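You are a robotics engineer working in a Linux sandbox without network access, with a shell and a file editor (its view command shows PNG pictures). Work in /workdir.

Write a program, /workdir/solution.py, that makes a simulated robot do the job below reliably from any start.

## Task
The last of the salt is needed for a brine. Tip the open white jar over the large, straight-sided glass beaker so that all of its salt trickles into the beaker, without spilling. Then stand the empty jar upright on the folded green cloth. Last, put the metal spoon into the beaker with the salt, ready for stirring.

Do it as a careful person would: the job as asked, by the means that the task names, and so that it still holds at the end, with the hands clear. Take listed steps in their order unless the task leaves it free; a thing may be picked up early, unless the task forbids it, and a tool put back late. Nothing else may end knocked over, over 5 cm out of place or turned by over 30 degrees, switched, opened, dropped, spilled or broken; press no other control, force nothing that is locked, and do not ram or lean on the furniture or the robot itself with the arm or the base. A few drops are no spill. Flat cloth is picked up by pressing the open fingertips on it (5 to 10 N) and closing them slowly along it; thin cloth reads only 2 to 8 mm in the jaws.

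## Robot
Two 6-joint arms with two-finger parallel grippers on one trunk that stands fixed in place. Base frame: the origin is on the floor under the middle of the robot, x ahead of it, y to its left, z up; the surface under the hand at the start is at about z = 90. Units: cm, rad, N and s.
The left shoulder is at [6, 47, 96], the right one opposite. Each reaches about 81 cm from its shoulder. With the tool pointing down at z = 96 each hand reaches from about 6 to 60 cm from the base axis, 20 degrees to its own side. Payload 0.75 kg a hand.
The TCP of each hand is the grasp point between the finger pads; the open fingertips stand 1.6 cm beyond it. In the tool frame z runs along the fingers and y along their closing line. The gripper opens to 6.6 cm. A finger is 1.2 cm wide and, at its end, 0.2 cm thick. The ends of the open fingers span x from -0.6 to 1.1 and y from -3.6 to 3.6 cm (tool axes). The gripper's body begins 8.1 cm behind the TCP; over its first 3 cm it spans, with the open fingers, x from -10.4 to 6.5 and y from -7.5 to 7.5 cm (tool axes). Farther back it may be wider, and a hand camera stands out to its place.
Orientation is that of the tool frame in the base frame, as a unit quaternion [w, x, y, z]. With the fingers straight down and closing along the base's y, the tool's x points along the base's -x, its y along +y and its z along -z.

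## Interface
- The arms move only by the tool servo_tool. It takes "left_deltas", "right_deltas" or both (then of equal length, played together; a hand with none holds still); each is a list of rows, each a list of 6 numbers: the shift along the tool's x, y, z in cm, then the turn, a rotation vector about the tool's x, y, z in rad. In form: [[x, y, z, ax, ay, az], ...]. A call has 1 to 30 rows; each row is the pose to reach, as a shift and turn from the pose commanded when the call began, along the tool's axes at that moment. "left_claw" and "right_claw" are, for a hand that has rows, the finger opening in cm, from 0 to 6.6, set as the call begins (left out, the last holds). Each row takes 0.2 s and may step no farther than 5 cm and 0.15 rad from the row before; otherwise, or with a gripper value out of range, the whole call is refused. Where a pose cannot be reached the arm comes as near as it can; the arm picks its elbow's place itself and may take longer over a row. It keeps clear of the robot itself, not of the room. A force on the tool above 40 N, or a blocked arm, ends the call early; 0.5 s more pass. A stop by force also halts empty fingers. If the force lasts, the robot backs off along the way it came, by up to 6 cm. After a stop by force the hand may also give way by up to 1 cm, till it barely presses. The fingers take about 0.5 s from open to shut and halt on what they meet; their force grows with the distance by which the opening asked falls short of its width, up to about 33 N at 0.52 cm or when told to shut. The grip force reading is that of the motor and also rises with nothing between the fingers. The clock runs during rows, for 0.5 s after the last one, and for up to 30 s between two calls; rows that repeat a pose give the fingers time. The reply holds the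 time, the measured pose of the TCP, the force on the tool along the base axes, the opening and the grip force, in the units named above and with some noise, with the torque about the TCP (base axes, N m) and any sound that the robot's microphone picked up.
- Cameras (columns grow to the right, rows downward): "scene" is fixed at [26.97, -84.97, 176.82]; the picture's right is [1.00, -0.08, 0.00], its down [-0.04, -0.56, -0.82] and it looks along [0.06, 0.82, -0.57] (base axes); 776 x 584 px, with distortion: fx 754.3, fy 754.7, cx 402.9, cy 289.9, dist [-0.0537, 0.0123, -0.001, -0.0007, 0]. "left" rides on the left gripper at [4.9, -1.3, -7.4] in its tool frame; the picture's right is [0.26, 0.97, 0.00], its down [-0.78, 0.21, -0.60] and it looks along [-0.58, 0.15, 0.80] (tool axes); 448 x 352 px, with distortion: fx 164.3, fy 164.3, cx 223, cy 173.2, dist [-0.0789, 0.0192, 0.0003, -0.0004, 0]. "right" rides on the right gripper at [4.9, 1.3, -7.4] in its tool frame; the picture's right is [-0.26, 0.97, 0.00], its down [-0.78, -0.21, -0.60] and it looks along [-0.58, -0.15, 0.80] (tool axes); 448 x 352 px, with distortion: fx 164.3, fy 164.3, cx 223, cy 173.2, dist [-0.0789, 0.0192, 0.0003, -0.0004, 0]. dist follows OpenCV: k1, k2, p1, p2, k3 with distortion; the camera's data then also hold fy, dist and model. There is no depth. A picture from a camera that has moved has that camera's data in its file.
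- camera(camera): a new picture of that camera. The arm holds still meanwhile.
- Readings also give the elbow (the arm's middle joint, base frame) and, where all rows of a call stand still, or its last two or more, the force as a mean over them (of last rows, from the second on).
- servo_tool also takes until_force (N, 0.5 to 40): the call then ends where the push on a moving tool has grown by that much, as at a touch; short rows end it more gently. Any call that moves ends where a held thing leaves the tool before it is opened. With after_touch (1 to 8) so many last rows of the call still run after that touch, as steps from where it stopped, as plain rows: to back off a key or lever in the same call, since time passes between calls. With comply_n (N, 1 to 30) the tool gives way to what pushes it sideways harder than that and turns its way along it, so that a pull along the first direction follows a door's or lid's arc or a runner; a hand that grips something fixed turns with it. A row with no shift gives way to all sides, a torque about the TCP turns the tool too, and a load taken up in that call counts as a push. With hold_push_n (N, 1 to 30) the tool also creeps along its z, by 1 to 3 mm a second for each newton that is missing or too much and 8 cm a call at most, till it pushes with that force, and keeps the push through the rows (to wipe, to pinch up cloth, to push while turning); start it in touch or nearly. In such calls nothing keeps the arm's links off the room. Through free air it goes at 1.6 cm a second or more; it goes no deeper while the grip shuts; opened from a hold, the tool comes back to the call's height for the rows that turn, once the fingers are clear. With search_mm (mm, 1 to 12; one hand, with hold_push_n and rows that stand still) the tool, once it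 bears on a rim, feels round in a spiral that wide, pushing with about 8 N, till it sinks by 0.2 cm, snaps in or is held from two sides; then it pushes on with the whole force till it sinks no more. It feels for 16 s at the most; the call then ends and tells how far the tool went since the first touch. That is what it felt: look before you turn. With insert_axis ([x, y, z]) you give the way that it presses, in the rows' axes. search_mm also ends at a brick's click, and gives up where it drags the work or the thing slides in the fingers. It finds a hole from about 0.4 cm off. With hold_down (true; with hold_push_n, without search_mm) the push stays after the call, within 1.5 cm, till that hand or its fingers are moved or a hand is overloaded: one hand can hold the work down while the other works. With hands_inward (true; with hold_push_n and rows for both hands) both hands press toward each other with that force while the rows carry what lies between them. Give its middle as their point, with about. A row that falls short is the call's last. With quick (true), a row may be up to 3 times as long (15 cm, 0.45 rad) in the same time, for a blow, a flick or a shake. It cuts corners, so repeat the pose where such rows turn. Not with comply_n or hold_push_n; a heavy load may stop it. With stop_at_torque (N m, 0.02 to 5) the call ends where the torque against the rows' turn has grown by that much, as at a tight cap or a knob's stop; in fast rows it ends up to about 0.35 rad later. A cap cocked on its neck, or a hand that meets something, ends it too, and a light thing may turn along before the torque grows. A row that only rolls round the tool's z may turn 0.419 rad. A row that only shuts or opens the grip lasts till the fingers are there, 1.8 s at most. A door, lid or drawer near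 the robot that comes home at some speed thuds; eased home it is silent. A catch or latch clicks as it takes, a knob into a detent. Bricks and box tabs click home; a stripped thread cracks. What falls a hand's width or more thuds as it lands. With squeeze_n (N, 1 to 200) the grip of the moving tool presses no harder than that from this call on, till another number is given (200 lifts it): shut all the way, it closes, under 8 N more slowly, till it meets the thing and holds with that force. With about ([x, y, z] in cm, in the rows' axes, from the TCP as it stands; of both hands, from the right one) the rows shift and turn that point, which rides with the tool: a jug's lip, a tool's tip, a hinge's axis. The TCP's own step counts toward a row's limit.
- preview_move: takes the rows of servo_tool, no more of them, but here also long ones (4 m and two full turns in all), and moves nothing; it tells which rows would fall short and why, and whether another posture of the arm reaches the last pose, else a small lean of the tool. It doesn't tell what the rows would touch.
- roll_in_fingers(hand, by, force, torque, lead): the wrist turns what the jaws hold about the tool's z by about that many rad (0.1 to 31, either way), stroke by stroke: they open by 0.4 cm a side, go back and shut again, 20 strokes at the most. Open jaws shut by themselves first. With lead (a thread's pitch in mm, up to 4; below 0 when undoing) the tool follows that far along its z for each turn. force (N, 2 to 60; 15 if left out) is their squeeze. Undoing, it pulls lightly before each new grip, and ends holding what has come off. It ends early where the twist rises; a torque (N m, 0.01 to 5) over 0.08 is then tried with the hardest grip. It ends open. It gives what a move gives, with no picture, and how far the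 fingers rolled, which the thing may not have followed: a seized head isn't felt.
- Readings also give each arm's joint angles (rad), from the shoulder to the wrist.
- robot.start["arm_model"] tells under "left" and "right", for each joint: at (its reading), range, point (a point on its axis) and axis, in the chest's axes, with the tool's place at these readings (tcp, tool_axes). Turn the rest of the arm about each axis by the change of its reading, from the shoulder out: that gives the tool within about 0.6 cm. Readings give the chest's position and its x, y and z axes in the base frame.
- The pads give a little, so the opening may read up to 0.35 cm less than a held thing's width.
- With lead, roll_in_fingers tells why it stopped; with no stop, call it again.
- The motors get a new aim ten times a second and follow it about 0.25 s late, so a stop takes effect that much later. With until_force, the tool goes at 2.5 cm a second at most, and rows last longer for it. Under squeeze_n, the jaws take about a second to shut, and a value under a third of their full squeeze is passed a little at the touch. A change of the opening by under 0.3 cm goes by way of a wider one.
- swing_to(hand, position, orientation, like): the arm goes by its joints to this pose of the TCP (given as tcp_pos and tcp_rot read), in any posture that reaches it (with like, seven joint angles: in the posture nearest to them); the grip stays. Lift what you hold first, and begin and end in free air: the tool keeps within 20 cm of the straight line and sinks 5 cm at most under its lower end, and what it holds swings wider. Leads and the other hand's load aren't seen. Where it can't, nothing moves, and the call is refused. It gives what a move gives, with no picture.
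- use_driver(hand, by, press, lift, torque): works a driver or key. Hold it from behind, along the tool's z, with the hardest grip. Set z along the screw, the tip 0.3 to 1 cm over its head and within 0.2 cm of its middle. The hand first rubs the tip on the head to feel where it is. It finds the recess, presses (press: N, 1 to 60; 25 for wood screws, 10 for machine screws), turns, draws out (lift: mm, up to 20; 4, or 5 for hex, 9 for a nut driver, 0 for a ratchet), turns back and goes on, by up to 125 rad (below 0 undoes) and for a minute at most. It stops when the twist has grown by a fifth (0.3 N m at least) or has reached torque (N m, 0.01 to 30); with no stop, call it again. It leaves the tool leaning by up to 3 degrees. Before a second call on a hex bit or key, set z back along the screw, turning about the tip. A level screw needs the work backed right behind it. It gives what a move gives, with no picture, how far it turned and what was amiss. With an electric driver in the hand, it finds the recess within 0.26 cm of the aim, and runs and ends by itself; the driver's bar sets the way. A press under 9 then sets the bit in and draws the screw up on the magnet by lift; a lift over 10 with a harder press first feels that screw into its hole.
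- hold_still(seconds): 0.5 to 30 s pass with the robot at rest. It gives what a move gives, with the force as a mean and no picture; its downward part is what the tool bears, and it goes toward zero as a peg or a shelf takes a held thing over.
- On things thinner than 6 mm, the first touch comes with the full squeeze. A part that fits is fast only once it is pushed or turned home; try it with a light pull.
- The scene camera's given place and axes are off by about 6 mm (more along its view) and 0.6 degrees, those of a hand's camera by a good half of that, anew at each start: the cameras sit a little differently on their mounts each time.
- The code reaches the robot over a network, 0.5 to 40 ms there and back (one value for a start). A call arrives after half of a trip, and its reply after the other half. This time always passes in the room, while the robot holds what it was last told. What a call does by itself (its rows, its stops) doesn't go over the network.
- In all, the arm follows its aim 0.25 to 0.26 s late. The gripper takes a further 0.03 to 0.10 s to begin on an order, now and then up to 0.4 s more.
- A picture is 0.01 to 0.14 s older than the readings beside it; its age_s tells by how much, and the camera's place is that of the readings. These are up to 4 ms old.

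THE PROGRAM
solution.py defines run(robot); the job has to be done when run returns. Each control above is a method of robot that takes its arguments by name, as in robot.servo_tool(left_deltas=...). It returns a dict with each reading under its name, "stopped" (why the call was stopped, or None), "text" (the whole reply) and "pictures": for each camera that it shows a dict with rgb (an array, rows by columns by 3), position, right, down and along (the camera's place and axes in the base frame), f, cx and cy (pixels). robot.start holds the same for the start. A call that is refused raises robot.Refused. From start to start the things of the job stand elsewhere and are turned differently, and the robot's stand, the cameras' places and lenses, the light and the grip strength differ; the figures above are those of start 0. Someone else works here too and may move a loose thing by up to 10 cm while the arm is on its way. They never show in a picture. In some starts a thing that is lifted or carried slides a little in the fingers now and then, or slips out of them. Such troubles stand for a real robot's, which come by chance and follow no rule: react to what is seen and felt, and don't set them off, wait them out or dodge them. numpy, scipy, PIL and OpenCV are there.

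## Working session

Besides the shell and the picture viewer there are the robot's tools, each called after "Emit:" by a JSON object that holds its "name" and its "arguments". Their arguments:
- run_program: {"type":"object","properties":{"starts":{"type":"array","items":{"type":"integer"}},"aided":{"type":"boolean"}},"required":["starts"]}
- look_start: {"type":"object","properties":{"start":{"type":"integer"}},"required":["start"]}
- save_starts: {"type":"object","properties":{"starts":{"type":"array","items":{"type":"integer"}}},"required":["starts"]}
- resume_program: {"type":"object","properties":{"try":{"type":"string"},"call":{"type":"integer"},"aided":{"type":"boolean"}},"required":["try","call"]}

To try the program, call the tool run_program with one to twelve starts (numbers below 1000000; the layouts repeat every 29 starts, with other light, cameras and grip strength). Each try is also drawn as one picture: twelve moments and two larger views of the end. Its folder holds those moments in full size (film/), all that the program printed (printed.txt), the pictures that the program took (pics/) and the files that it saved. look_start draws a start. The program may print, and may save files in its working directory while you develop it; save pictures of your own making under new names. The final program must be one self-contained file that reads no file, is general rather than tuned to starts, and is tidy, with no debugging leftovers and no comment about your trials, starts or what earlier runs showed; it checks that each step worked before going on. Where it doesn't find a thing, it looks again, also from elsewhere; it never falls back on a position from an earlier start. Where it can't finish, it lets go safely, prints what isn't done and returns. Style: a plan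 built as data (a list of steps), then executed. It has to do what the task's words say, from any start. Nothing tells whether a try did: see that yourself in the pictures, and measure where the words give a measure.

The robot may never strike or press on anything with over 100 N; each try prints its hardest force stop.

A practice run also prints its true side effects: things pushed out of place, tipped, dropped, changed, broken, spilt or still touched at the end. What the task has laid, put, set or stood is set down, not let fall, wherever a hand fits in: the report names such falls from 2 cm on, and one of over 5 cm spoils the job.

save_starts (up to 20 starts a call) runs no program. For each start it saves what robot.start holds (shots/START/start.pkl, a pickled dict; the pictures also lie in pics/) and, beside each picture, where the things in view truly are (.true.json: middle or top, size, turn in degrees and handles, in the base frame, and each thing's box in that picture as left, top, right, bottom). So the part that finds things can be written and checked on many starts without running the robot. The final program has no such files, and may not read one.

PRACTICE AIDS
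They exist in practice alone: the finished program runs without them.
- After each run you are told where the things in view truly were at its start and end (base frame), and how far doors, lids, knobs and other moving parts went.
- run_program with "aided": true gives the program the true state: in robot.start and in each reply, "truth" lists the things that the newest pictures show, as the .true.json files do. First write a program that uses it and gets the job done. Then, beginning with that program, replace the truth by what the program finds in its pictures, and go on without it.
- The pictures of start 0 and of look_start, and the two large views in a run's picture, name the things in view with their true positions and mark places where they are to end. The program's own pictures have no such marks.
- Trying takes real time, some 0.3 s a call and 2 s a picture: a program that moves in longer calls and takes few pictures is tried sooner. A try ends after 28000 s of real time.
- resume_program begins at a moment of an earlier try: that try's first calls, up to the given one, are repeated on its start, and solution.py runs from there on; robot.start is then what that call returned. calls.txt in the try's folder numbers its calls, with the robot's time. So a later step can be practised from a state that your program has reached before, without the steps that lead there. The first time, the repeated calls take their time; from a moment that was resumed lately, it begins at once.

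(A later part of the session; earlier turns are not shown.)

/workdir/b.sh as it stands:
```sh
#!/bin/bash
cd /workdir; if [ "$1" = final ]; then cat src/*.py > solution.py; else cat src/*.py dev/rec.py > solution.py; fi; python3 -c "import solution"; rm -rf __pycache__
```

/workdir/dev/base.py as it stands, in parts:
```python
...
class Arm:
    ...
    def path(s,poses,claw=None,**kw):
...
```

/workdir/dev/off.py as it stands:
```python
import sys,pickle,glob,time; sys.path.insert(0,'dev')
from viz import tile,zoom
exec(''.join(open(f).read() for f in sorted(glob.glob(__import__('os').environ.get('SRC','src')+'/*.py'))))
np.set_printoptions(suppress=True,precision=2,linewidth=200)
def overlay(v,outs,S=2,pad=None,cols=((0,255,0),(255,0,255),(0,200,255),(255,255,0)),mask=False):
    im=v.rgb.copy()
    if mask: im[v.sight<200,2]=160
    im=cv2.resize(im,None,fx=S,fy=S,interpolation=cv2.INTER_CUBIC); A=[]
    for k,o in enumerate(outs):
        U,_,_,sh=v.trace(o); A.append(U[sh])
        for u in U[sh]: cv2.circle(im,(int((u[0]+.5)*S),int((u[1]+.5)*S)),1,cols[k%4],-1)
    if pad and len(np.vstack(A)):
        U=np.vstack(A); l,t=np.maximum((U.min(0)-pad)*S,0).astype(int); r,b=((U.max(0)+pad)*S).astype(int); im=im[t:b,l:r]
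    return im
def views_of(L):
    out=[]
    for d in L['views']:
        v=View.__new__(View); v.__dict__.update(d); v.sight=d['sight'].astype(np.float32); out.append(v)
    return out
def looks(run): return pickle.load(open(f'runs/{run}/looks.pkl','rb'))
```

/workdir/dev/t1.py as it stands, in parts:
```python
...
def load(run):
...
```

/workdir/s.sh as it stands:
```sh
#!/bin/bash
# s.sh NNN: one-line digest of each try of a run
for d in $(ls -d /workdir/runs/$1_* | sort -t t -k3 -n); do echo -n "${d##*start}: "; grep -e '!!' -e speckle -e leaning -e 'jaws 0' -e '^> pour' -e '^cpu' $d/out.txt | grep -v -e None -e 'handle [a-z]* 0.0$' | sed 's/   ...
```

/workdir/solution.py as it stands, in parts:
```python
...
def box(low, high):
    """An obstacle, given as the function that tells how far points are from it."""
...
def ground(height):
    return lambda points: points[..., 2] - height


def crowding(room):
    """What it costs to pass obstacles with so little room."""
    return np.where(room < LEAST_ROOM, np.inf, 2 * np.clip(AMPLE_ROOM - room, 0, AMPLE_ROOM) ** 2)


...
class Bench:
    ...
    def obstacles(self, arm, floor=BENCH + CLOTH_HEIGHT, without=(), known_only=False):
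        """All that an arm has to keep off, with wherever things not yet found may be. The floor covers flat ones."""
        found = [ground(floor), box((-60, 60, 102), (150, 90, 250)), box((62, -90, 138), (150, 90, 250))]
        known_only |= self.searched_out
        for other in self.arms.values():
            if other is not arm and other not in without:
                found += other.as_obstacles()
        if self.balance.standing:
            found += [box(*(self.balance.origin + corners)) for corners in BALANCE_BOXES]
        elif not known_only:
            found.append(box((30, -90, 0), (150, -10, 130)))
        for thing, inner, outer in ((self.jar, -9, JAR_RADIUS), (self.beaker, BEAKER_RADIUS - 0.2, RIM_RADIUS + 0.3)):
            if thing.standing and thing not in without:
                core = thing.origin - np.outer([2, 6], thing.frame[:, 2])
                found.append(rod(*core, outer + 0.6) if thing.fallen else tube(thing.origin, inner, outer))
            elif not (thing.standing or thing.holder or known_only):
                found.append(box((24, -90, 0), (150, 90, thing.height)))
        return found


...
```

Emit:
{"name": "run_program", "arguments": {"starts": [179,180,181,182,183,184,185,186,187,188,189,190]}}

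```text
start 179: the program ran to its end; ended at 238 s after 162 calls; force stops 0; side effects: none; picture: runs/030_start179/film.png
truly, at the start (base frame, cm): salt jar middle [44.5, 8.3, 94.1], turned -128.0 degrees; large beaker middle [59.4, -11.7, 95.6], turned -155.0 degrees; folded cleaning cloth middle [70.0, 32.7, 91.0], turned -86.0 degrees; sample spoon middle [40.1, -9.5, 90.7], turned 53.0 degrees; analytical balance door middle [43.2, -40.2, 111.8], turned to 0.0 degrees (shut 0.0, open 100.0); analytical balance tare key middle [34.0, -45.0, 95.6], slid to -0.0 (shut 0.0, open 0.2); analytical balance middle [48.8, -40.0, 109.2], turned 0.0 degrees; analytical balance weighing pan middle [52.0, -40.0, 97.0], slid to -0.0 (shut 0.0, open 0.1); plastic beaker middle [44.0, -78.0, 95.6], turned 100.0 degrees
truly, at the end (base frame, cm): salt jar middle [70.1, 32.9, 96.2], turned -121.0 degrees; large beaker middle [59.4, -11.7, 95.6], turned -155.0 degrees; folded cleaning cloth middle [70.0, 32.7, 91.0], turned -86.0 degrees; sample spoon middle [61.3, -12.0, 97.1], turned -175.0 degrees; analytical balance door middle [43.2, -40.2, 111.8], turned to 0.0 degrees (shut 0.0, open 100.0); analytical balance middle [48.8, -40.0, 109.2], turned 0.0 degrees; analytical balance weighing pan middle [52.0, -40.0, 97.0], slid to -0.0 (shut 0.0, open 0.1); lid middle [69.3, 10.0, 90.7], turned 0.0 degrees; analytical balance tare key middle [34.0, -45.0, 95.6], slid to -0.0 (shut 0.0, open 0.2); standards drawer middle [46.5, 33.3, 74.7], slid to 0.0 (shut 0.0, open 38.0)
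truly, parts that move: analytical balance door turns from 0 (shut) to 100 (open) degrees: 0 at the start, 0 to 0 on the way, 0 at the end; analytical balance tare key slides from 0 (shut) to 2 (open) mm: -0 at the start, -0 to -0 on the way, -0 at the end; analytical balance weighing pan slides from 0 (shut) to 1 (open) mm: -0 at the start, -0 to -0 on the way, -0 at the end; standards drawer slides from 0 (shut) to 380 (open) mm: 0 at the start, 0 to 0 on the way, 0 at the end; archive drawer slides from 0 (shut) to 380 (open) mm: 0 at the start, 0 to 0 on the way, 0 at the end
Done: the salt and the spoon are in the beaker, and the jar stands on the cloth.

start 180: the program ran to its end; ended at 267 s after 181 calls; force stops 0; side effects: none; picture: runs/030_start180/film.png
truly, at the start (base frame, cm): salt jar middle [32.6, -4.0, 94.1], turned -162.0 degrees; large beaker middle [50.4, -10.4, 95.6], turned 154.0 degrees; folded cleaning cloth middle [39.4, 30.0, 91.0], turned -24.0 degrees; sample spoon middle [37.3, -17.9, 90.7], turned 106.0 degrees; analytical balance door middle [38.2, -40.2, 111.8], turned to 0.0 degrees (shut 0.0, open 100.0); analytical balance tare key middle [29.0, -45.0, 95.6], slid to -0.0 (shut 0.0, open 0.2); analytical balance middle [43.8, -40.0, 109.2], turned 0.0 degrees; analytical balance weighing pan middle [47.0, -40.0, 97.0], slid to -0.0 (shut 0.0, open 0.1); plastic beaker middle [39.0, -78.0, 95.6], turned 100.0 degrees; standards drawer middle [41.5, 33.3, 74.7], slid to 0.0 (shut 0.0, open 38.0)
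truly, at the end (base frame, cm): salt jar middle [39.2, 30.3, 96.2], turned -89.0 degrees; large beaker middle [50.4, -10.4, 95.6], turned 154.0 degrees; folded cleaning cloth middle [39.4, 30.0, 91.0], turned -24.0 degrees; sample spoon middle [52.0, -9.5, 97.5], turned -146.0 degrees; analytical balance door middle [38.2, -40.2, 111.8], turned to 0.0 degrees (shut 0.0, open 100.0); lid middle [53.0, 5.4, 90.7], turned 0.0 degrees; analytical balance middle [43.8, -40.0, 109.2], turned 0.0 degrees; analytical balance weighing pan middle [47.0, -40.0, 97.0], slid to -0.0 (shut 0.0, open 0.1); analytical balance tare key middle [29.0, -45.0, 95.6], slid to -0.0 (shut 0.0, open 0.2)
truly, parts that move: analytical balance door turns from 0 (shut) to 100 (open) degrees: 0 at the start, 0 to 0 on the way, 0 at the end; analytical balance tare key slides from 0 (shut) to 2 (open) mm: -0 at the start, -0 to -0 on the way, -0 at the end; analytical balance weighing pan slides from 0 (shut) to 1 (open) mm: -0 at the start, -0 to -0 on the way, -0 at the end; standards drawer slides from 0 (shut) to 380 (open) mm: 0 at the start, 0 to 0 on the way, 0 at the end; archive drawer slides from 0 (shut) to 380 (open) mm: 0 at the start, 0 to 0 on the way, 0 at the end
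To put the spoon into the beaker: the spoon or the beaker is no longer where it was.
Done: the salt and the spoon are in the beaker, and the jar stands on the cloth.

start 181: the program ran to its end; ended at 247 s after 161 calls; force stops 0; side effects: none; picture: runs/030_start181/film.png
truly, at the start (base frame, cm): salt jar middle [41.5, 1.0, 94.1], turned 96.0 degrees; large beaker middle [49.4, -12.9, 95.6], turned -126.0 degrees; folded cleaning cloth middle [43.3, 31.5, 91.0], turned -169.0 degrees; sample spoon middle [34.7, -16.8, 90.7], turned 137.0 degrees; analytical balance door middle [38.2, -40.2, 111.8], turned to 0.0 degrees (shut 0.0, open 100.0); analytical balance tare key middle [29.0, -45.0, 95.6], slid to -0.0 (shut 0.0, open 0.2); analytical balance middle [43.8, -40.0, 109.2], turned 0.0 degrees; analytical balance weighing pan middle [47.0, -40.0, 97.0], slid to -0.0 (shut 0.0, open 0.1); plastic beaker middle [39.0, -78.0, 95.6], turned 100.0 degrees
truly, at the end (base frame, cm): salt jar middle [43.4, 31.4, 96.2], turned 155.0 degrees; large beaker middle [49.4, -12.9, 95.6], turned -126.0 degrees; folded cleaning cloth middle [43.3, 31.5, 91.0], turned -169.0 degrees; sample spoon middle [51.0, -12.0, 97.3], turned -154.0 degrees; analytical balance door middle [38.2, -40.2, 111.8], turned to 0.0 degrees (shut 0.0, open 100.0); lid middle [46.7, 10.0, 90.7], turned 0.0 degrees; analytical balance middle [43.8, -40.0, 109.2], turned 0.0 degrees; analytical balance weighing pan middle [47.0, -40.0, 97.0], slid to -0.0 (shut 0.0, open 0.1); analytical balance tare key middle [29.0, -45.0, 95.6], slid to -0.0 (shut 0.0, open 0.2)
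truly, parts that move: analytical balance door turns from 0 (shut) to 100 (open) degrees: 0 at the start, 0 to 0 on the way, 0 at the end; analytical balance tare key slides from 0 (shut) to 2 (open) mm: -0 at the start, -0 to -0 on the way, -0 at the end; analytical balance weighing pan slides from 0 (shut) to 1 (open) mm: -0 at the start, -0 to -0 on the way, -0 at the end; archive drawer slides from 0 (shut) to 380 (open) mm: 0 at the start, 0 to 0 on the way, 0 at the end; standards drawer slides from 0 (shut) to 380 (open) mm: 0 at the start, 0 to 0 on the way, 0 at the end
Done: the salt and the spoon are in the beaker, and the jar stands on the cloth.

start 182: the program ran to its end; ended at 263 s after 180 calls; force stops 0; side effects: none; picture: runs/030_start182/film.png
truly, at the start (base frame, cm): salt jar middle [34.4, 23.1, 94.1], turned 25.0 degrees; large beaker middle [49.7, 0.4, 95.6], turned 121.0 degrees; folded cleaning cloth middle [51.9, 37.5, 91.0], turned -172.0 degrees; sample spoon middle [39.7, -3.5, 90.7], turned -94.0 degrees; analytical balance door middle [38.2, -35.2, 111.8], turned to 0.0 degrees (shut 0.0, open 100.0); analytical balance tare key middle [29.0, -40.0, 95.6], slid to -0.0 (shut 0.0, open 0.2); plastic beaker middle [39.0, -73.0, 95.6], turned 100.0 degrees; analytical balance middle [43.8, -35.0, 109.2], turned 0.0 degrees; standards drawer middle [41.5, 38.3, 74.7], slid to 0.0 (shut 0.0, open 38.0)
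truly, at the end (base frame, cm): salt jar middle [52.1, 36.9, 96.2], turned 98.0 degrees; large beaker middle [49.7, 0.4, 95.6], turned 121.0 degrees; folded cleaning cloth middle [51.9, 37.5, 91.0], turned -172.0 degrees; sample spoon middle [50.6, -1.5, 97.0], turned 147.0 degrees; analytical balance door middle [38.2, -35.2, 111.8], turned to 0.0 degrees (shut 0.0, open 100.0); analytical balance middle [43.8, -35.0, 109.2], turned 0.0 degrees; lid middle [58.1, 15.0, 90.7], turned 0.0 degrees; analytical balance weighing pan middle [47.0, -35.0, 97.0], slid to -0.0 (shut 0.0, open 0.1); analytical balance tare key middle [29.0, -40.0, 95.6], slid to -0.0 (shut 0.0, open 0.2)
truly, parts that move: analytical balance door turns from 0 (shut) to 100 (open) degrees: 0 at the start, 0 to 0 on the way, 0 at the end; analytical balance tare key slides from 0 (shut) to 2 (open) mm: -0 at the start, -0 to -0 on the way, -0 at the end; standards drawer slides from 0 (shut) to 380 (open) mm: 0 at the start, 0 to 0 on the way, 0 at the end; analytical balance weighing pan slides from 0 (shut) to 1 (open) mm: -0 at the start, -0 to -0 on the way, -0 at the end; archive drawer slides from 0 (shut) to 380 (open) mm: 0 at the start, 0 to 0 on the way, 0 at the end
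Done: the salt and the spoon are in the beaker, and the jar stands on the cloth.

start 183: the program ran to its end; ended at 349 s after 235 calls; force stops 0; side effects: none; picture: runs/030_start183/film.png
truly, at the start (base frame, cm): salt jar middle [30.6, 38.6, 94.1], turned -91.0 degrees; large beaker middle [50.6, 5.7, 95.6], turned 99.0 degrees; folded cleaning cloth middle [49.1, 41.6, 91.0], turned -14.0 degrees; sample spoon middle [31.9, 8.7, 90.7], turned -59.0 degrees; analytical balance door middle [38.2, -25.2, 111.8], turned to 0.0 degrees (shut 0.0, open 100.0); analytical balance tare key middle [29.0, -30.0, 95.6], slid to -0.0 (shut 0.0, open 0.2); plastic beaker middle [39.0, -63.0, 95.6], turned 100.0 degrees; analytical balance middle [43.8, -25.0, 109.2], turned 0.0 degrees; analytical balance weighing pan middle [47.0, -25.0, 97.0], slid to -0.0 (shut 0.0, open 0.1); lid middle [47.9, 25.0, 90.7], turned 0.0 degrees; standards drawer middle [41.5, 48.3, 74.7], slid to 0.0 (shut 0.0, open 38.0)
truly, at the end (base frame, cm): salt jar middle [49.4, 41.5, 96.2], turned -120.0 degrees; large beaker middle [50.6, 5.7, 95.6], turned 99.0 degrees; folded cleaning cloth middle [49.1, 41.6, 91.0], turned -14.0 degrees; sample spoon middle [50.9, 5.2, 96.5], turned 139.0 degrees; analytical balance door middle [38.2, -25.2, 111.8], turned to 0.0 degrees (shut 0.0, open 100.0); analytical balance middle [43.8, -25.0, 109.2], turned 0.0 degrees; analytical balance weighing pan middle [47.0, -25.0, 97.0], slid to -0.0 (shut 0.0, open 0.1); analytical balance tare key middle [29.0, -30.0, 95.6], slid to -0.0 (shut 0.0, open 0.2); lid middle [47.9, 25.0, 90.7], turned 0.0 degrees; archive drawer middle [41.5, -11.5, 74.7], slid to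 0.0 (shut 0.0, open 38.0)
truly, parts that move: analytical balance door turns from 0 (shut) to 100 (open) degrees: 0 at the start, 0 to 0 on the way, 0 at the end; analytical balance tare key slides from 0 (shut) to 2 (open) mm: -0 at the start, -0 to -0 on the way, -0 at the end; analytical balance weighing pan slides from 0 (shut) to 1 (open) mm: -0 at the start, -0 to -0 on the way, -0 at the end; standards drawer slides from 0 (shut) to 380 (open) mm: 0 at the start, 0 to 0 on the way, 0 at the end; archive drawer slides from 0 (shut) to 380 (open) mm: 0 at the start, 0 to 0 on the way, 0 at the end
To pour the salt into the beaker: the beaker is no longer where it was.
To pour the salt into the beaker: the left arm did not get there: stopped in row 8 (left hand): the held thing left the tool; the commanded pose is now the measured one.
To put the spoon into the beaker: the jaws shut to 0.0 cm, which doesn't fit the spoon.
To put the spoon into the beaker: the left arm can't follow that path.
Done: the salt and the spoon are in the beaker, and the jar stands on the cloth.

start 184: the program ran to its end; ended at 224 s after 150 calls; force stops 0; side effects: none; picture: runs/030_start184/film.png
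truly, at the start (base frame, cm): salt jar middle [39.2, 9.7, 94.1], turned -30.0 degrees; large beaker middle [56.6, 1.0, 95.6], turned -60.0 degrees; folded cleaning cloth middle [52.8, 38.8, 91.0], turned -66.0 degrees; sample spoon middle [36.6, -5.1, 90.7], turned -110.0 degrees; analytical balance door middle [38.2, -35.2, 111.8], turned to 0.0 degrees (shut 0.0, open 100.0); analytical balance tare key middle [29.0, -40.0, 95.6], slid to -0.0 (shut 0.0, open 0.2); plastic beaker middle [39.0, -73.0, 95.6], turned 100.0 degrees; analytical balance middle [43.8, -35.0, 109.2], turned 0.0 degrees; analytical balance weighing pan middle [47.0, -35.0, 97.0], slid to -0.0 (shut 0.0, open 0.1); standards drawer middle [41.5, 38.3, 74.7], slid to 0.0 (shut 0.0, open 38.0)
truly, at the end (base frame, cm): salt jar middle [52.9, 38.9, 96.2], turned 16.0 degrees; large beaker middle [56.6, 1.0, 95.6], turned -60.0 degrees; folded cleaning cloth middle [52.8, 38.8, 91.0], turned -66.0 degrees; sample spoon middle [57.3, -1.0, 97.0], turned 137.0 degrees; analytical balance door middle [38.2, -35.2, 111.8], turned to 0.0 degrees (shut 0.0, open 100.0); analytical balance middle [43.8, -35.0, 109.2], turned 0.0 degrees; analytical balance weighing pan middle [47.0, -35.0, 97.0], slid to -0.0 (shut 0.0, open 0.1); lid middle [58.4, 15.0, 90.7], turned 0.0 degrees; analytical balance tare key middle [29.0, -40.0, 95.6], slid to -0.0 (shut 0.0, open 0.2)
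truly, parts that move: analytical balance door turns from 0 (shut) to 100 (open) degrees: 0 at the start, 0 to 0 on the way, 0 at the end; analytical balance tare key slides from 0 (shut) to 2 (open) mm: -0 at the start, -0 to -0 on the way, -0 at the end; analytical balance weighing pan slides from 0 (shut) to 1 (open) mm: -0 at the start, -0 to -0 on the way, -0 at the end; standards drawer slides from 0 (shut) to 380 (open) mm: 0 at the start, 0 to 0 on the way, 0 at the end; archive drawer slides from 0 (shut) to 380 (open) mm: 0 at the start, 0 to 0 on the way, 0 at the end
To put the spoon into the beaker: the spoon or the beaker is no longer where it was.
Done: the salt and the spoon are in the beaker, and the jar stands on the cloth.

start 185: the program ran to its end; ended at 340 s after 240 calls; force stops 0; side effects: none; picture: runs/030_start185/film.png
truly, at the start (base frame, cm): salt jar middle [36.4, -7.3, 94.1], turned 53.0 degrees; large beaker middle [54.9, -15.4, 95.6], turned 50.0 degrees; folded cleaning cloth middle [46.4, 22.1, 91.0], turned -122.0 degrees; sample spoon middle [40.0, -26.4, 90.7], turned 0.0 degrees; analytical balance door middle [43.2, -40.2, 111.8], turned to 0.0 degrees (shut 0.0, open 100.0); analytical balance tare key middle [34.0, -45.0, 95.6], slid to -0.0 (shut 0.0, open 0.2); analytical balance middle [48.8, -40.0, 109.2], turned 0.0 degrees; analytical balance weighing pan middle [52.0, -40.0, 97.0], slid to -0.0 (shut 0.0, open 0.1); plastic beaker middle [44.0, -78.0, 95.6], turned 100.0 degrees
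truly, at the end (base frame, cm): salt jar middle [46.8, 21.3, 96.2], turned 100.0 degrees; large beaker middle [54.9, -15.4, 95.6], turned 50.0 degrees; folded cleaning cloth middle [46.4, 22.1, 91.0], turned -122.0 degrees; sample spoon middle [56.7, -14.6, 97.2], turned -149.0 degrees; analytical balance door middle [43.2, -40.2, 111.8], turned to 0.0 degrees (shut 0.0, open 100.0); analytical balance middle [48.8, -40.0, 109.2], turned 0.0 degrees; analytical balance weighing pan middle [52.0, -40.0, 97.0], slid to -0.0 (shut 0.0, open 0.1); analytical balance tare key middle [34.0, -45.0, 95.6], slid to -0.0 (shut 0.0, open 0.2); lid middle [58.0, -2.4, 90.7], turned 0.0 degrees
truly, parts that move: analytical balance door turns from 0 (shut) to 100 (open) degrees: 0 at the start, 0 to 0 on the way, 0 at the end; analytical balance tare key slides from 0 (shut) to 2 (open) mm: -0 at the start, -0 to -0 on the way, -0 at the end; analytical balance weighing pan slides from 0 (shut) to 1 (open) mm: -0 at the start, -0 to -0 on the way, -0 at the end; standards drawer slides from 0 (shut) to 380 (open) mm: 0 at the start, 0 to 0 on the way, 0 at the end; archive drawer slides from 0 (shut) to 380 (open) mm: 0 at the start, 0 to 0 on the way, 0 at the end
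To stand the jar on the cloth: the left arm did not get there: stopped in row 8 (left hand): the held thing left the tool; the commanded pose is now the measured one.
Done: the salt and the spoon are in the beaker, and the jar stands on the cloth.

start 186: the program ran to its end; ended at 240 s after 173 calls; force stops 0; side effects: none; picture: runs/030_start186/film.png
truly, at the start (base frame, cm): salt jar middle [41.4, 7.1, 94.1], turned -165.0 degrees; large beaker middle [61.2, -6.2, 95.6], turned -87.0 degrees; folded cleaning cloth middle [59.0, 32.3, 91.0], turned 97.0 degrees; sample spoon middle [51.5, -5.5, 90.7], turned 85.0 degrees; analytical balance door middle [38.2, -40.2, 111.8], turned to 0.0 degrees (shut 0.0, open 100.0); analytical balance tare key middle [29.0, -45.0, 95.6], slid to -0.0 (shut 0.0, open 0.2); analytical balance middle [43.8, -40.0, 109.2], turned 0.0 degrees; plastic beaker middle [39.0, -78.0, 95.6], turned 100.0 degrees; standards drawer middle [41.5, 33.3, 74.7], slid to 0.0 (shut 0.0, open 38.0)
truly, at the end (base frame, cm): salt jar middle [59.1, 32.6, 96.2], turned -120.0 degrees; large beaker middle [61.2, -6.2, 95.6], turned -87.0 degrees; folded cleaning cloth middle [59.0, 32.3, 91.0], turned 97.0 degrees; sample spoon middle [63.6, -6.2, 97.1], turned -160.0 degrees; analytical balance door middle [38.2, -40.2, 111.8], turned to 0.0 degrees (shut 0.0, open 100.0); analytical balance middle [43.8, -40.0, 109.2], turned 0.0 degrees; lid middle [71.8, 10.0, 90.7], turned 0.0 degrees; analytical balance weighing pan middle [47.0, -40.0, 97.0], slid to -0.0 (shut 0.0, open 0.1); analytical balance tare key middle [29.0, -45.0, 95.6], slid to -0.0 (shut 0.0, open 0.2)
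truly, parts that move: analytical balance door turns from 0 (shut) to 100 (open) degrees: 0 at the start, 0 to 0 on the way, 0 at the end; analytical balance tare key slides from 0 (shut) to 2 (open) mm: -0 at the start, -0 to -0 on the way, -0 at the end; standards drawer slides from 0 (shut) to 380 (open) mm: 0 at the start, 0 to 0 on the way, 0 at the end; analytical balance weighing pan slides from 0 (shut) to 1 (open) mm: -0 at the start, -0 to -0 on the way, -0 at the end; archive drawer slides from 0 (shut) to 380 (open) mm: 0 at the start, 0 to 0 on the way, 0 at the end
To stand the jar on the cloth: swing_to was refused: it found no way there; nothing moved.
Done: the salt and the spoon are in the beaker, and the jar stands on the cloth.

start 187: the program ran to its end; ended at 248 s after 160 calls; force stops 0; side effects: none; picture: runs/030_start187/film.png
truly, at the start (base frame, cm): salt jar middle [33.7, 5.2, 94.1], turned -72.0 degrees; large beaker middle [33.8, -6.5, 95.6], turned -90.0 degrees; folded cleaning cloth middle [42.5, 29.9, 91.0], turned -92.0 degrees; sample spoon middle [47.4, -14.4, 90.7], turned 115.0 degrees; analytical balance door middle [38.2, -40.2, 111.8], turned to 0.0 degrees (shut 0.0, open 100.0); analytical balance tare key middle [29.0, -45.0, 95.6], slid to -0.0 (shut 0.0, open 0.2); analytical balance middle [43.8, -40.0, 109.2], turned 0.0 degrees; analytical balance weighing pan middle [47.0, -40.0, 97.0], slid to -0.0 (shut 0.0, open 0.1); plastic beaker middle [39.0, -78.0, 95.6], turned 100.0 degrees; standards drawer middle [41.5, 33.3, 74.7], slid to 0.0 (shut 0.0, open 38.0)
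truly, at the end (base frame, cm): salt jar middle [42.8, 29.5, 96.2], turned -11.0 degrees; large beaker middle [33.8, -6.5, 95.6], turned -90.0 degrees; folded cleaning cloth middle [42.5, 29.9, 91.0], turned -92.0 degrees; sample spoon middle [34.2, -6.8, 96.4], turned 172.0 degrees; analytical balance door middle [38.2, -40.2, 111.8], turned to 0.0 degrees (shut 0.0, open 100.0); lid middle [53.0, 4.3, 90.7], turned 0.0 degrees; analytical balance middle [43.8, -40.0, 109.2], turned 0.0 degrees
truly, parts that move: analytical balance door turns from 0 (shut) to 100 (open) degrees: 0 at the start, 0 to 0 on the way, 0 at the end; analytical balance tare key slides from 0 (shut) to 2 (open) mm: -0 at the start, -0 to -0 on the way, -0 at the end; analytical balance weighing pan slides from 0 (shut) to 1 (open) mm: -0 at the start, -0 to -0 on the way, -0 at the end; standards drawer slides from 0 (shut) to 380 (open) mm: 0 at the start, 0 to 0 on the way, 0 at the end; archive drawer slides from 0 (shut) to 380 (open) mm: 0 at the start, 0 to 0 on the way, 0 at the end
Done: the salt and the spoon are in the beaker, and the jar stands on the cloth.

start 188: the program ran to its end; ended at 313 s after 206 calls; force stops 0; side effects: none; picture: runs/030_start188/film.png
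truly, at the start (base frame, cm): salt jar middle [32.7, 17.7, 94.1], turned -146.0 degrees; large beaker middle [59.1, -3.6, 95.6], turned -157.0 degrees; folded cleaning cloth middle [43.9, 41.6, 91.0], turned 158.0 degrees; sample spoon middle [32.8, -1.7, 90.7], turned -165.0 degrees; analytical balance door middle [38.2, -35.2, 111.8], turned to 0.0 degrees (shut 0.0, open 100.0); analytical balance tare key middle [29.0, -40.0, 95.6], slid to -0.0 (shut 0.0, open 0.2); plastic beaker middle [39.0, -73.0, 95.6], turned 100.0 degrees; analytical balance middle [43.8, -35.0, 109.2], turned 0.0 degrees; analytical balance weighing pan middle [47.0, -35.0, 97.0], slid to -0.0 (shut 0.0, open 0.1); standards drawer middle [41.5, 38.3, 74.7], slid to 0.0 (shut 0.0, open 38.0)
truly, at the end (base frame, cm): salt jar middle [43.6, 40.9, 96.2], turned -48.0 degrees; large beaker middle [59.1, -3.6, 95.6], turned -158.0 degrees; folded cleaning cloth middle [43.9, 41.6, 91.0], turned 158.0 degrees; sample spoon middle [58.4, -2.3, 96.8], turned -61.0 degrees; lid middle [57.3, 15.0, 90.7], turned 0.0 degrees; analytical balance door middle [38.2, -35.2, 111.8], turned to 0.0 degrees (shut 0.0, open 100.0); analytical balance tare key middle [29.0, -40.0, 95.6], slid to -0.0 (shut 0.0, open 0.2); analytical balance middle [43.8, -35.0, 109.2], turned 0.0 degrees; analytical balance weighing pan middle [47.0, -35.0, 97.0], slid to -0.0 (shut 0.0, open 0.1)
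truly, parts that move: analytical balance door turns from 0 (shut) to 100 (open) degrees: 0 at the start, 0 to 0 on the way, 0 at the end; analytical balance tare key slides from 0 (shut) to 2 (open) mm: -0 at the start, -0 to -0 on the way, -0 at the end; analytical balance weighing pan slides from 0 (shut) to 1 (open) mm: -0 at the start, -0 to -0 on the way, -0 at the end; standards drawer slides from 0 (shut) to 380 (open) mm: 0 at the start, 0 to 0 on the way, 0 at the end; archive drawer slides from 0 (shut) to 380 (open) mm: 0 at the start, 0 to 0 on the way, 0 at the end
To put the spoon into the beaker: the right arm did not get there: stopped in row 14 (right hand): the held thing left the tool; the commanded pose is now the measured one.
To put the spoon into the beaker: the left arm can't follow that path.
Done: the salt and the spoon are in the beaker, and the jar stands on the cloth.

start 189: the program ran to its end; ended at 227 s after 155 calls; force stops 0; side effects: none; picture: runs/030_start189/film.png
truly, at the start (base frame, cm): salt jar middle [31.5, 9.9, 94.1], turned 44.0 degrees; large beaker middle [55.7, 5.8, 95.6], turned 106.0 degrees; folded cleaning cloth middle [52.2, 43.0, 91.0], turned 100.0 degrees; sample spoon middle [38.7, -11.9, 90.7], turned -68.0 degrees; analytical balance door middle [38.2, -40.2, 111.8], turned to 0.0 degrees (shut 0.0, open 100.0); analytical balance tare key middle [29.0, -45.0, 95.6], slid to -0.0 (shut 0.0, open 0.2); analytical balance middle [43.8, -40.0, 109.2], turned 0.0 degrees; analytical balance weighing pan middle [47.0, -40.0, 97.0], slid to -0.0 (shut 0.0, open 0.1); plastic beaker middle [39.0, -78.0, 95.6], turned 100.0 degrees; standards drawer middle [41.5, 33.3, 74.7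], slid to 0.0 (shut 0.0, open 38.0); lid middle [53.0, 17.1, 90.7], turned 0.0 degrees
truly, at the end (base frame, cm): salt jar middle [51.9, 42.5, 96.2], turned 132.0 degrees; large beaker middle [55.7, 5.8, 95.6], turned 106.0 degrees; folded cleaning cloth middle [52.2, 43.0, 91.0], turned 101.0 degrees; sample spoon middle [56.3, 3.6, 97.1], turned 111.0 degrees; lid middle [53.0, 17.1, 90.7], turned 0.0 degrees; analytical balance door middle [38.2, -40.2, 111.8], turned to 0.0 degrees (shut 0.0, open 100.0); analytical balance middle [43.8, -40.0, 109.2], turned 0.0 degrees; analytical balance weighing pan middle [47.0, -40.0, 97.0], slid to -0.0 (shut 0.0, open 0.1); analytical balance tare key middle [29.0, -45.0, 95.6], slid to -0.0 (shut 0.0, open 0.2)
truly, parts that move: analytical balance door turns from 0 (shut) to 100 (open) degrees: 0 at the start, 0 to 0 on the way, 0 at the end; analytical balance tare key slides from 0 (shut) to 2 (open) mm: -0 at the start, -0 to -0 on the way, -0 at the end; analytical balance weighing pan slides from 0 (shut) to 1 (open) mm: -0 at the start, -0 to -0 on the way, -0 at the end; standards drawer slides from 0 (shut) to 380 (open) mm: 0 at the start, 0 to 0 on the way, 0 at the end; archive drawer slides from 0 (shut) to 380 (open) mm: 0 at the start, 0 to 0 on the way, 0 at the end
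Done: the salt and the spoon are in the beaker, and the jar stands on the cloth.

start 190: the program ran to its end; ended at 304 s after 204 calls; force stops 0; side effects: none; picture: runs/030_start190/film.png
truly, at the start (base frame, cm): salt jar middle [38.6, 19.3, 94.1], turned 16.0 degrees; large beaker middle [59.1, -6.4, 95.6], turned -3.0 degrees; folded cleaning cloth middle [44.4, 38.3, 91.0], turned -3.0 degrees; sample spoon middle [43.3, -2.4, 90.7], turned 147.0 degrees; analytical balance door middle [43.2, -40.2, 111.8], turned to 0.0 degrees (shut 0.0, open 100.0); analytical balance tare key middle [34.0, -45.0, 95.6], slid to -0.0 (shut 0.0, open 0.2); analytical balance middle [48.8, -40.0, 109.2], turned 0.0 degrees; analytical balance weighing pan middle [52.0, -40.0, 97.0], slid to -0.0 (shut 0.0, open 0.1); plastic beaker middle [44.0, -78.0, 95.6], turned 100.0 degrees
truly, at the end (base frame, cm): salt jar middle [44.5, 38.3, 96.2], turned 62.0 degrees; large beaker middle [59.1, -6.4, 95.6], turned -3.0 degrees; folded cleaning cloth middle [44.4, 38.3, 91.0], turned -3.0 degrees; sample spoon middle [60.5, -5.1, 97.1], turned -149.0 degrees; analytical balance door middle [43.2, -40.2, 111.8], turned to 0.0 degrees (shut 0.0, open 100.0); analytical balance middle [48.8, -40.0, 109.2], turned 0.0 degrees; analytical balance weighing pan middle [52.0, -40.0, 97.0], slid to -0.0 (shut 0.0, open 0.1); lid middle [65.7, 10.0, 90.7], turned 0.0 degrees; analytical balance tare key middle [34.0, -45.0, 95.6], slid to -0.0 (shut 0.0, open 0.2)
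truly, parts that move: analytical balance door turns from 0 (shut) to 100 (open) degrees: 0 at the start, 0 to 0 on the way, 0 at the end; analytical balance tare key slides from 0 (shut) to 2 (open) mm: -0 at the start, -0 to -0 on the way, -0 at the end; analytical balance weighing pan slides from 0 (shut) to 1 (open) mm: -0 at the start, -0 to -0 on the way, -0 at the end; standards drawer slides from 0 (shut) to 380 (open) mm: 0 at the start, 0 to 0 on the way, 0 at the end; archive drawer slides from 0 (shut) to 380 (open) mm: 0 at the start, 0 to 0 on the way, 0 at the end
Done: the salt and the spoon are in the beaker, and the jar stands on the cloth.
```

```bash
cd /workdir; ./s.sh 030; for r in 183 188; do echo == $r; grep -v rival runs/030_start$r/out.txt | grep -B12 -A10 "can't follow" | sed 's/| J[^|]*//; s/| C.*//; s/err \[[^]]*\]//; s/  */ /g' | cut -c1-170; done; echo == 186; grep -v rival runs/030_start186/out.txt | grep -B8 -A8 "refused" | sed 's/| B[^|]*//; s/| C.*//; s/err \[[^]]*\]//; s/  */ /g' | cut -c1-170
```

```text
179: w5.94 P sps12.38 w6.05 nw nw nw nw spl1.09 w0.69 hh0.75 cpu33 
180: w6.04 P sps8.97 spl0.92 !spoon or the beaker moved w0.52 w0.66 hh0.58 cpu48 
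181: w6.15 P spr10.24 spl0.89 w0.51 w0.66 hh0.57 cpu39 
182: w5.95 P sps8.06 spl1.1 w0.39 w0.66 hh0.48 hh0.49 cpu42 
183: !beaker moved w5.97 !stop 8 (left hand): the held thing left the tool; w5.96 P sps11.07 spl0.98 w0.0 !jaws shut to 0.0 cm, which doesn't fit the spoon w0.7 !left arm can't follow that path hh0.31 hh0.41 hh0.41 hh0.3 hh0.36 hh0.37 hh0.38 hh0.38 hh0.29 hh0.37 hh0.48 cpu76 
184: w5.99 P spr5.13 spl0.91 !spoon or the beaker moved w0.67 hh0.5 cpu37 
185: w6.13 P sps7.97 !spoon is nowhere to be seen w6.0 !stop 8 (left hand): the held thing left the tool; w5.91 spl1.08 w0.16 hh0.58 cpu70 
186: w5.96 P spl6.66 w5.88 !! swing_to was refused: it found no way there; no spl0.92 w0.64 hh0.7 cpu33 
187: w5.93 P sps10.4 spl1.02 w0.48 w0.63 hh0.72 cpu38 
188: w6.06 P sps7.5 spl1.04 w0.57 w0.69 !stop 14 (right hand): the held thing left the too w0.68 !left arm can't follow that path hh0.54 cpu45 
189: w6.1 P sps8.75 spl1.03 w0.68 hh0.38 hh0.5 cpu39 
190: w6.11 P sps6.59 w5.89 spl0.78 w0.43 w0.71 hh0.65 cpu41 
== 183
 look #154 sl 0.9s | B26 [50.1 6. 95.6] s0.64 | S40 [26.8 16.9 90.7] l0.58 
 jaws 1.6 1.63 0.7
 l 238.6 [24. 19.3 91.7] q [-1.04 -0.12 2.24 0.11 0.77 2.77]
> grip left spoon 
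 jaws 0 0.7 22.0
 l 242.4 [24. 19.3 95.6] q [-1.04 -0.19 2.16 0.1 0.91 2.79]
 look #161 slr 0.7s | B26 [50.1 6. 95.6] s0.64 r0.62 | S [26.9 16.6 94.7] held [-3.18 -0.01 0.21] [0.97 0. 0.23] w0.7 
> dip_spoon
> find beaker
 l 252.7 [ 51.6 5.6 114.4] q [-0.91 0.36 1.17 0.87 0.79 -1.02]
> check_over_beaker spoon 
 look #166 slr 0.7s | B26 [50.1 6.1 95.6] s0.67 r0.60 | S [ 52.2 5.2 110.2] held [-3.22 -0.27 0.48] [ 0.93 -0.14 0.33] w0.15 
!! the left arm can't follow that path
> recover 
 r 256.8 [ 13.1 -30. 115.9] q [ 1.18 -0.69 1.85 0. 1.7 0. ]
> spoon_is_in_beaker
> take_spoon
 look #170 slr 0.8s | B26 [50.2 6. 95.6] s0.64 r0.50 | S [ 53.1 5. 110.3] held [-3.02 -0.22 0.48] [ 0.81 -0.14 0.57] w0.15 
> dip_spoon
> find beaker
 l 259.9 [ 49.1 5.9 114.8] q [-0.88 0.3 1.16 0.5 0.84 -0.46]
> check_over_beaker spoon 
 look #174 slr 0.8s | B26 [50.4 5.9 95.6] s0.64 r0.50 | S [ 50.1 5.7 110.4] held [-3.22 -0.22 0.48] [ 0.8 -0.14 0.58] w0.15 
== 188
 look #172 sl 0.9s | B22 [59.3 -3.6 95.6] s0.66 | S30 [39.5 -2.1 90.7] s0.58 l0.46 
 jaws 1.6 1.6 0.1
 l 273.0 [36.1 -0.4 91.7] q [-1.06 0.63 1.14 0.16 1.16 2.47]
> grip left spoon 
 jaws 0 0.68 22.8
 l 276.9 [36. -0.5 95.7] q [-1.06 0.6 1.05 0.15 1.27 2.49]
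 look #179 slr 0.6s | B22 [59.3 -3.6 95.6] s0.65 r0.68 | S [40. -2.4 94.4] held [-3.64 0.02 0.18] [ 0.93 -0.01 0.36] w0.68 
> dip_spoon
> find beaker
 l 286.6 [ 57.9 -0.9 114.6] q [-0.64 0.61 0.94 -1.14 0.44 1.17]
> check_over_beaker spoon 
 look #184 slr 0.6s | B22 [59.3 -3.6 95.6] s0.67 r0.68 | S [ 58.8 -2.4 110.3] held [-3.67 0.23 0.44] [0.96 0.1 0.26] w0.13 
!! the left arm can't follow that path
> recover 
 r 290.8 [ 17.5 -32.6 115.9] q [ 0.89 -0.7 1.85 0.01 1.7 -0.01]
> spoon_is_in_beaker
> take_spoon
 look #188 slr 0.6s | B22 [59.4 -3.6 95.6] s0.67 r0.62 | S [ 58.7 -2.4 110.2] held [-3.67 0.23 0.44] [0.96 0.1 0.26] w0.13 
> dip_spoon
> find beaker
 l 293.5 [ 58.2 -0.1 114.8] q [-0.61 0.6 1.02 -1.57 0.46 1.5 ]
> check_over_beaker spoon 
 look #192 slr 0.6s | B22 [59.4 -3.6 95.6] s0.68 r0.63 | S [ 59. -2.1 110.7] held [-3.67 0.23 0.44] [0.96 0.1 0.26] w0.13 
== 186
 l 135.3 [39.6 -9.1 98.3] q [-0.9 0.59 1.55 -2.28 0.58 2.43]
 look #94 l 0.3s | J26 [ 39.9 -10. 94.1] l0.66 | S24 [51.6 -5.4 90.7] 
> grip left jar 
 jaws 0 5.88 33.0
 l 139.3 [ 39.6 -9.1 101.7] q [-0.9 0.54 1.52 -2.16 0.53 2.3 ]
 look #99 slr 0.8s | J [ 39.8 -10. 97.6] held [-0.2 0. 1.05] [-0.99 0. -0.11] w5.88 | S24 [51.7 -5.4 90.7] 
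> stand_jar
> set_jar_down cloth
!! swing_to was refused: it found no way there; nothing moved
> recover 
> jar_is_on_cloth
> take_jar_to_stand
> hold_jar left
 look #104 slr 0.7s | J [ 50.5 12.6 102. ] held [-0.25 0. 1.04] [-0.99 0. -0.13] w5.88 | S24 [51.6 -5.4 90.7] s0.72 r0.61 
> stand_jar
> set_jar_down cloth
 l 149.1 [ 58.2 32.9 103.1] q [-0.26 0.17 2.08 0.01 -0.54 -0. ]
```

```bash
cd /workdir && python3 - <<'E'
import pickle,numpy as np,glob
np.set_printoptions(suppress=True,precision=2,linewidth=200)
log=pickle.load(open('runs/030_start186/log.pkl','rb'))
for k in range(99,110):
    n,a,r=log[k]
    if n=='camera': continue
    print(k,n,{x:(np.round(v,2) if x in('position','like') else len(v)) for x,v in a.items() if x!='orientation'}, r if isinstance(r,str) else (np.array(r['left_joint angles']),r['left_tcp_pos'],r['right_tcp_pos'],r['time_s']))
E
grep -l "refused" runs/02[1-9]*/out.txt runs/03*/out.txt 2>/dev/null; cat runs/02[7-9]*/calls.txt runs/030*/calls.txt | grep -c swing_to
```

```text
100 servo_tool {'left_deltas': 14} (array([ 0.6 ,  0.15,  0.  ,  1.77,  1.15,  0.19, -1.22]), [50.77, 12.41, 105.97], [39.86, -15.19, 112.3], 143.5)
101 swing_to {'hand': 4, 'position': array([ 54.35,  22.59, 112.22]), 'like': array([ 0.48,  0.01,  0.  ,  1.91,  0.26, -0.17, -0.28])} it found no way there; nothing moved
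105 servo_tool {'left_deltas': 2} (array([ 0.57,  0.15,  0.  ,  1.78,  1.04,  0.15, -1.11]), [52.0, 14.42, 105.59], [39.87, -15.2, 112.32], 145.5)
106 swing_to {'hand': 4, 'position': array([ 57.06,  27.23, 107.41]), 'like': array([ 0.4 ,  0.08,  0.  ,  1.92,  0.49, -0.16, -0.52])} (array([ 0.4 ,  0.12,  0.  ,  1.91,  0.52, -0.14, -0.55]), [57.33, 26.85, 105.14], [39.87, -15.2, 112.32], 146.8)
107 servo_tool {'left_deltas': 9} (array([ 0.25,  0.18,  0.  ,  2.07,  0.01, -0.52, -0.02]), [58.52, 33.49, 102.53], [39.87, -15.2, 112.33], 149.1)
runs/025_start127/out.txt
runs/030_start186/out.txt
246
```

```bash
cd /workdir && python3 - <<'E'
import sys; sys.path.insert(0,'dev'); from ed import *
sub('5','''        found = [ground(floor), box((-60, 60, 102), (150, 90, 250)), box((62, -90, 138), (150, 90, 250))]
''','''        found = [ground(floor), WINDOW_SIDE, WALL_CUPBOARDS]
''')
sub('2','''def crowding(room):''','''WINDOW_SIDE = box((-60, 60, 102), (150, 90, 250))
WALL_CUPBOARDS = box((62, -90, 138), (150, 90, 250))


def crowding(room):''')
E
./b.sh; python3 dev/mock.py "[0,5,12,20]" "[None]"; ./b.sh final; awk 'length>120' solution.py; wc solution.py; grep -n "#" solution.py | cut -c1-150; grep -n "open(\|pickle\|truth\|print(" solution.py; tail -22 solution.py; rm -rf /tmp/src_031; cp -r src /tmp/src_031; md5sum solution.py
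```

```text
  2028  12090 101457 solution.py
44:# ---------------------------------------------------------------- geometry
109:# ---------------------------------------------------------------- the arm's shape
183:# ---------------------------------------------------------------- moving an arm
189:# With a straighter elbow than this, the joints' friction reads as a force near the robot's limit.
191:# How far each joint sags and how far friction holds it back: a fixed part, and a part for each cm of reach.
274:    # ---- planning
351:    # ---- moving
497:# ---------------------------------------------------------------- pictures
643:# ---------------------------------------------------------------- the outlines of things
712:# The lying spoon's edge as (along it, half width, height). Past its ends there should be no edge.
726:# The balance, from the middle of its foot: the boxes that hold it, and its plainest edges.
743:# ---------------------------------------------------------------- fitting
828:# ---------------------------------------------------------------- calibration
941:# ---------------------------------------------------------------- finding things
951:# vagueness: error of the outline; good: quality that proves a fit; faint: quality that bears out a known place;
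952:# step: of the search; detail: pixels needed per cm.
961:# Rounds of the search for how a held thing sits: slide, swing, price of a change, say of the other cameras.
1329:# ---------------------------------------------------------------- tool poses for each part of the job
1445:# Grips on the lying spoon: the place along it, and the hand's lean, skew and roll in degrees.
1446:# The first kind can put the spoon into the beaker; the others get it out of an awkward place.
1474:# ---------------------------------------------------------------- the job
1476:# Where the left hand looks first: target, yaw and pitch in degrees, distance.
1479:# Further ways to look at a place: change of yaw and pitch in degrees, distance.
1484:# The pour halts for a look between these stages: first and last of TILTS, turn per row.
1512:    # ---- looking
1580:    # ---- holding
1636:    # ---- the jar
1819:    # ---- the spoon
1930:    # ---- ending
1704:            print("The jar has fallen over with its salt in it; some may be spilt.")
1816:        print("No camera could see into the jar.")
1966:                print(f"To {step.goal}: {trouble}.")
2026:            print("Not done: " + "; ".join(left.goal for left in undone or [step]) + ".")
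2028:    print("Done: the salt and the spoon are in the beaker, and the jar stands on the cloth.")
Step = namedtuple("Step", "goal actions check tries")
PLAN = [
    Step("find the things on the bench", [Job.survey], Job.knows_bench, 2),
    Step("pour the salt into the beaker", [Job.take_jar_to_pour, Job.pour], Job.salt_is_in_beaker, 8),
    Step("stand the jar on the cloth", [Job.take_jar_to_stand, Job.stand_jar], Job.jar_is_on_cloth, 6),
    Step("leave no salt in the jar", [Job.take_jar_to_pour, Job.pour, Job.take_jar_to_stand, Job.stand_jar],
         Job.jar_is_empty, 5),
    Step("put the spoon into the beaker", [Job.take_spoon, Job.dip_spoon], Job.spoon_is_in_beaker, 8),
    Step("leave the jar on the cloth", [Job.take_jar_to_stand, Job.stand_jar], Job.jar_is_on_cloth, 4),
    Step("take the hands away", [Job.clear_hands], Job.hands_are_clear, 2),
]
GIVE_UP = [Step("set down what is held", [Job.let_go], Job.hands_are_empty, 3), PLAN[-1]]


def run(robot):
    job = Job(robot)
    for number, step in enumerate(PLAN):
        if not job.carry_out(step):
            undone = PLAN[number:-1] + [last for last in GIVE_UP if not job.carry_out(last)]
            print("Not done: " + "; ".join(left.goal for left in undone or [step]) + ".")
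            return
    print("Done: the salt and the spoon are in the beaker, and the jar stands on the cloth.")
082ef32dc147985e48fe30f95e47bb05  solution.py
```

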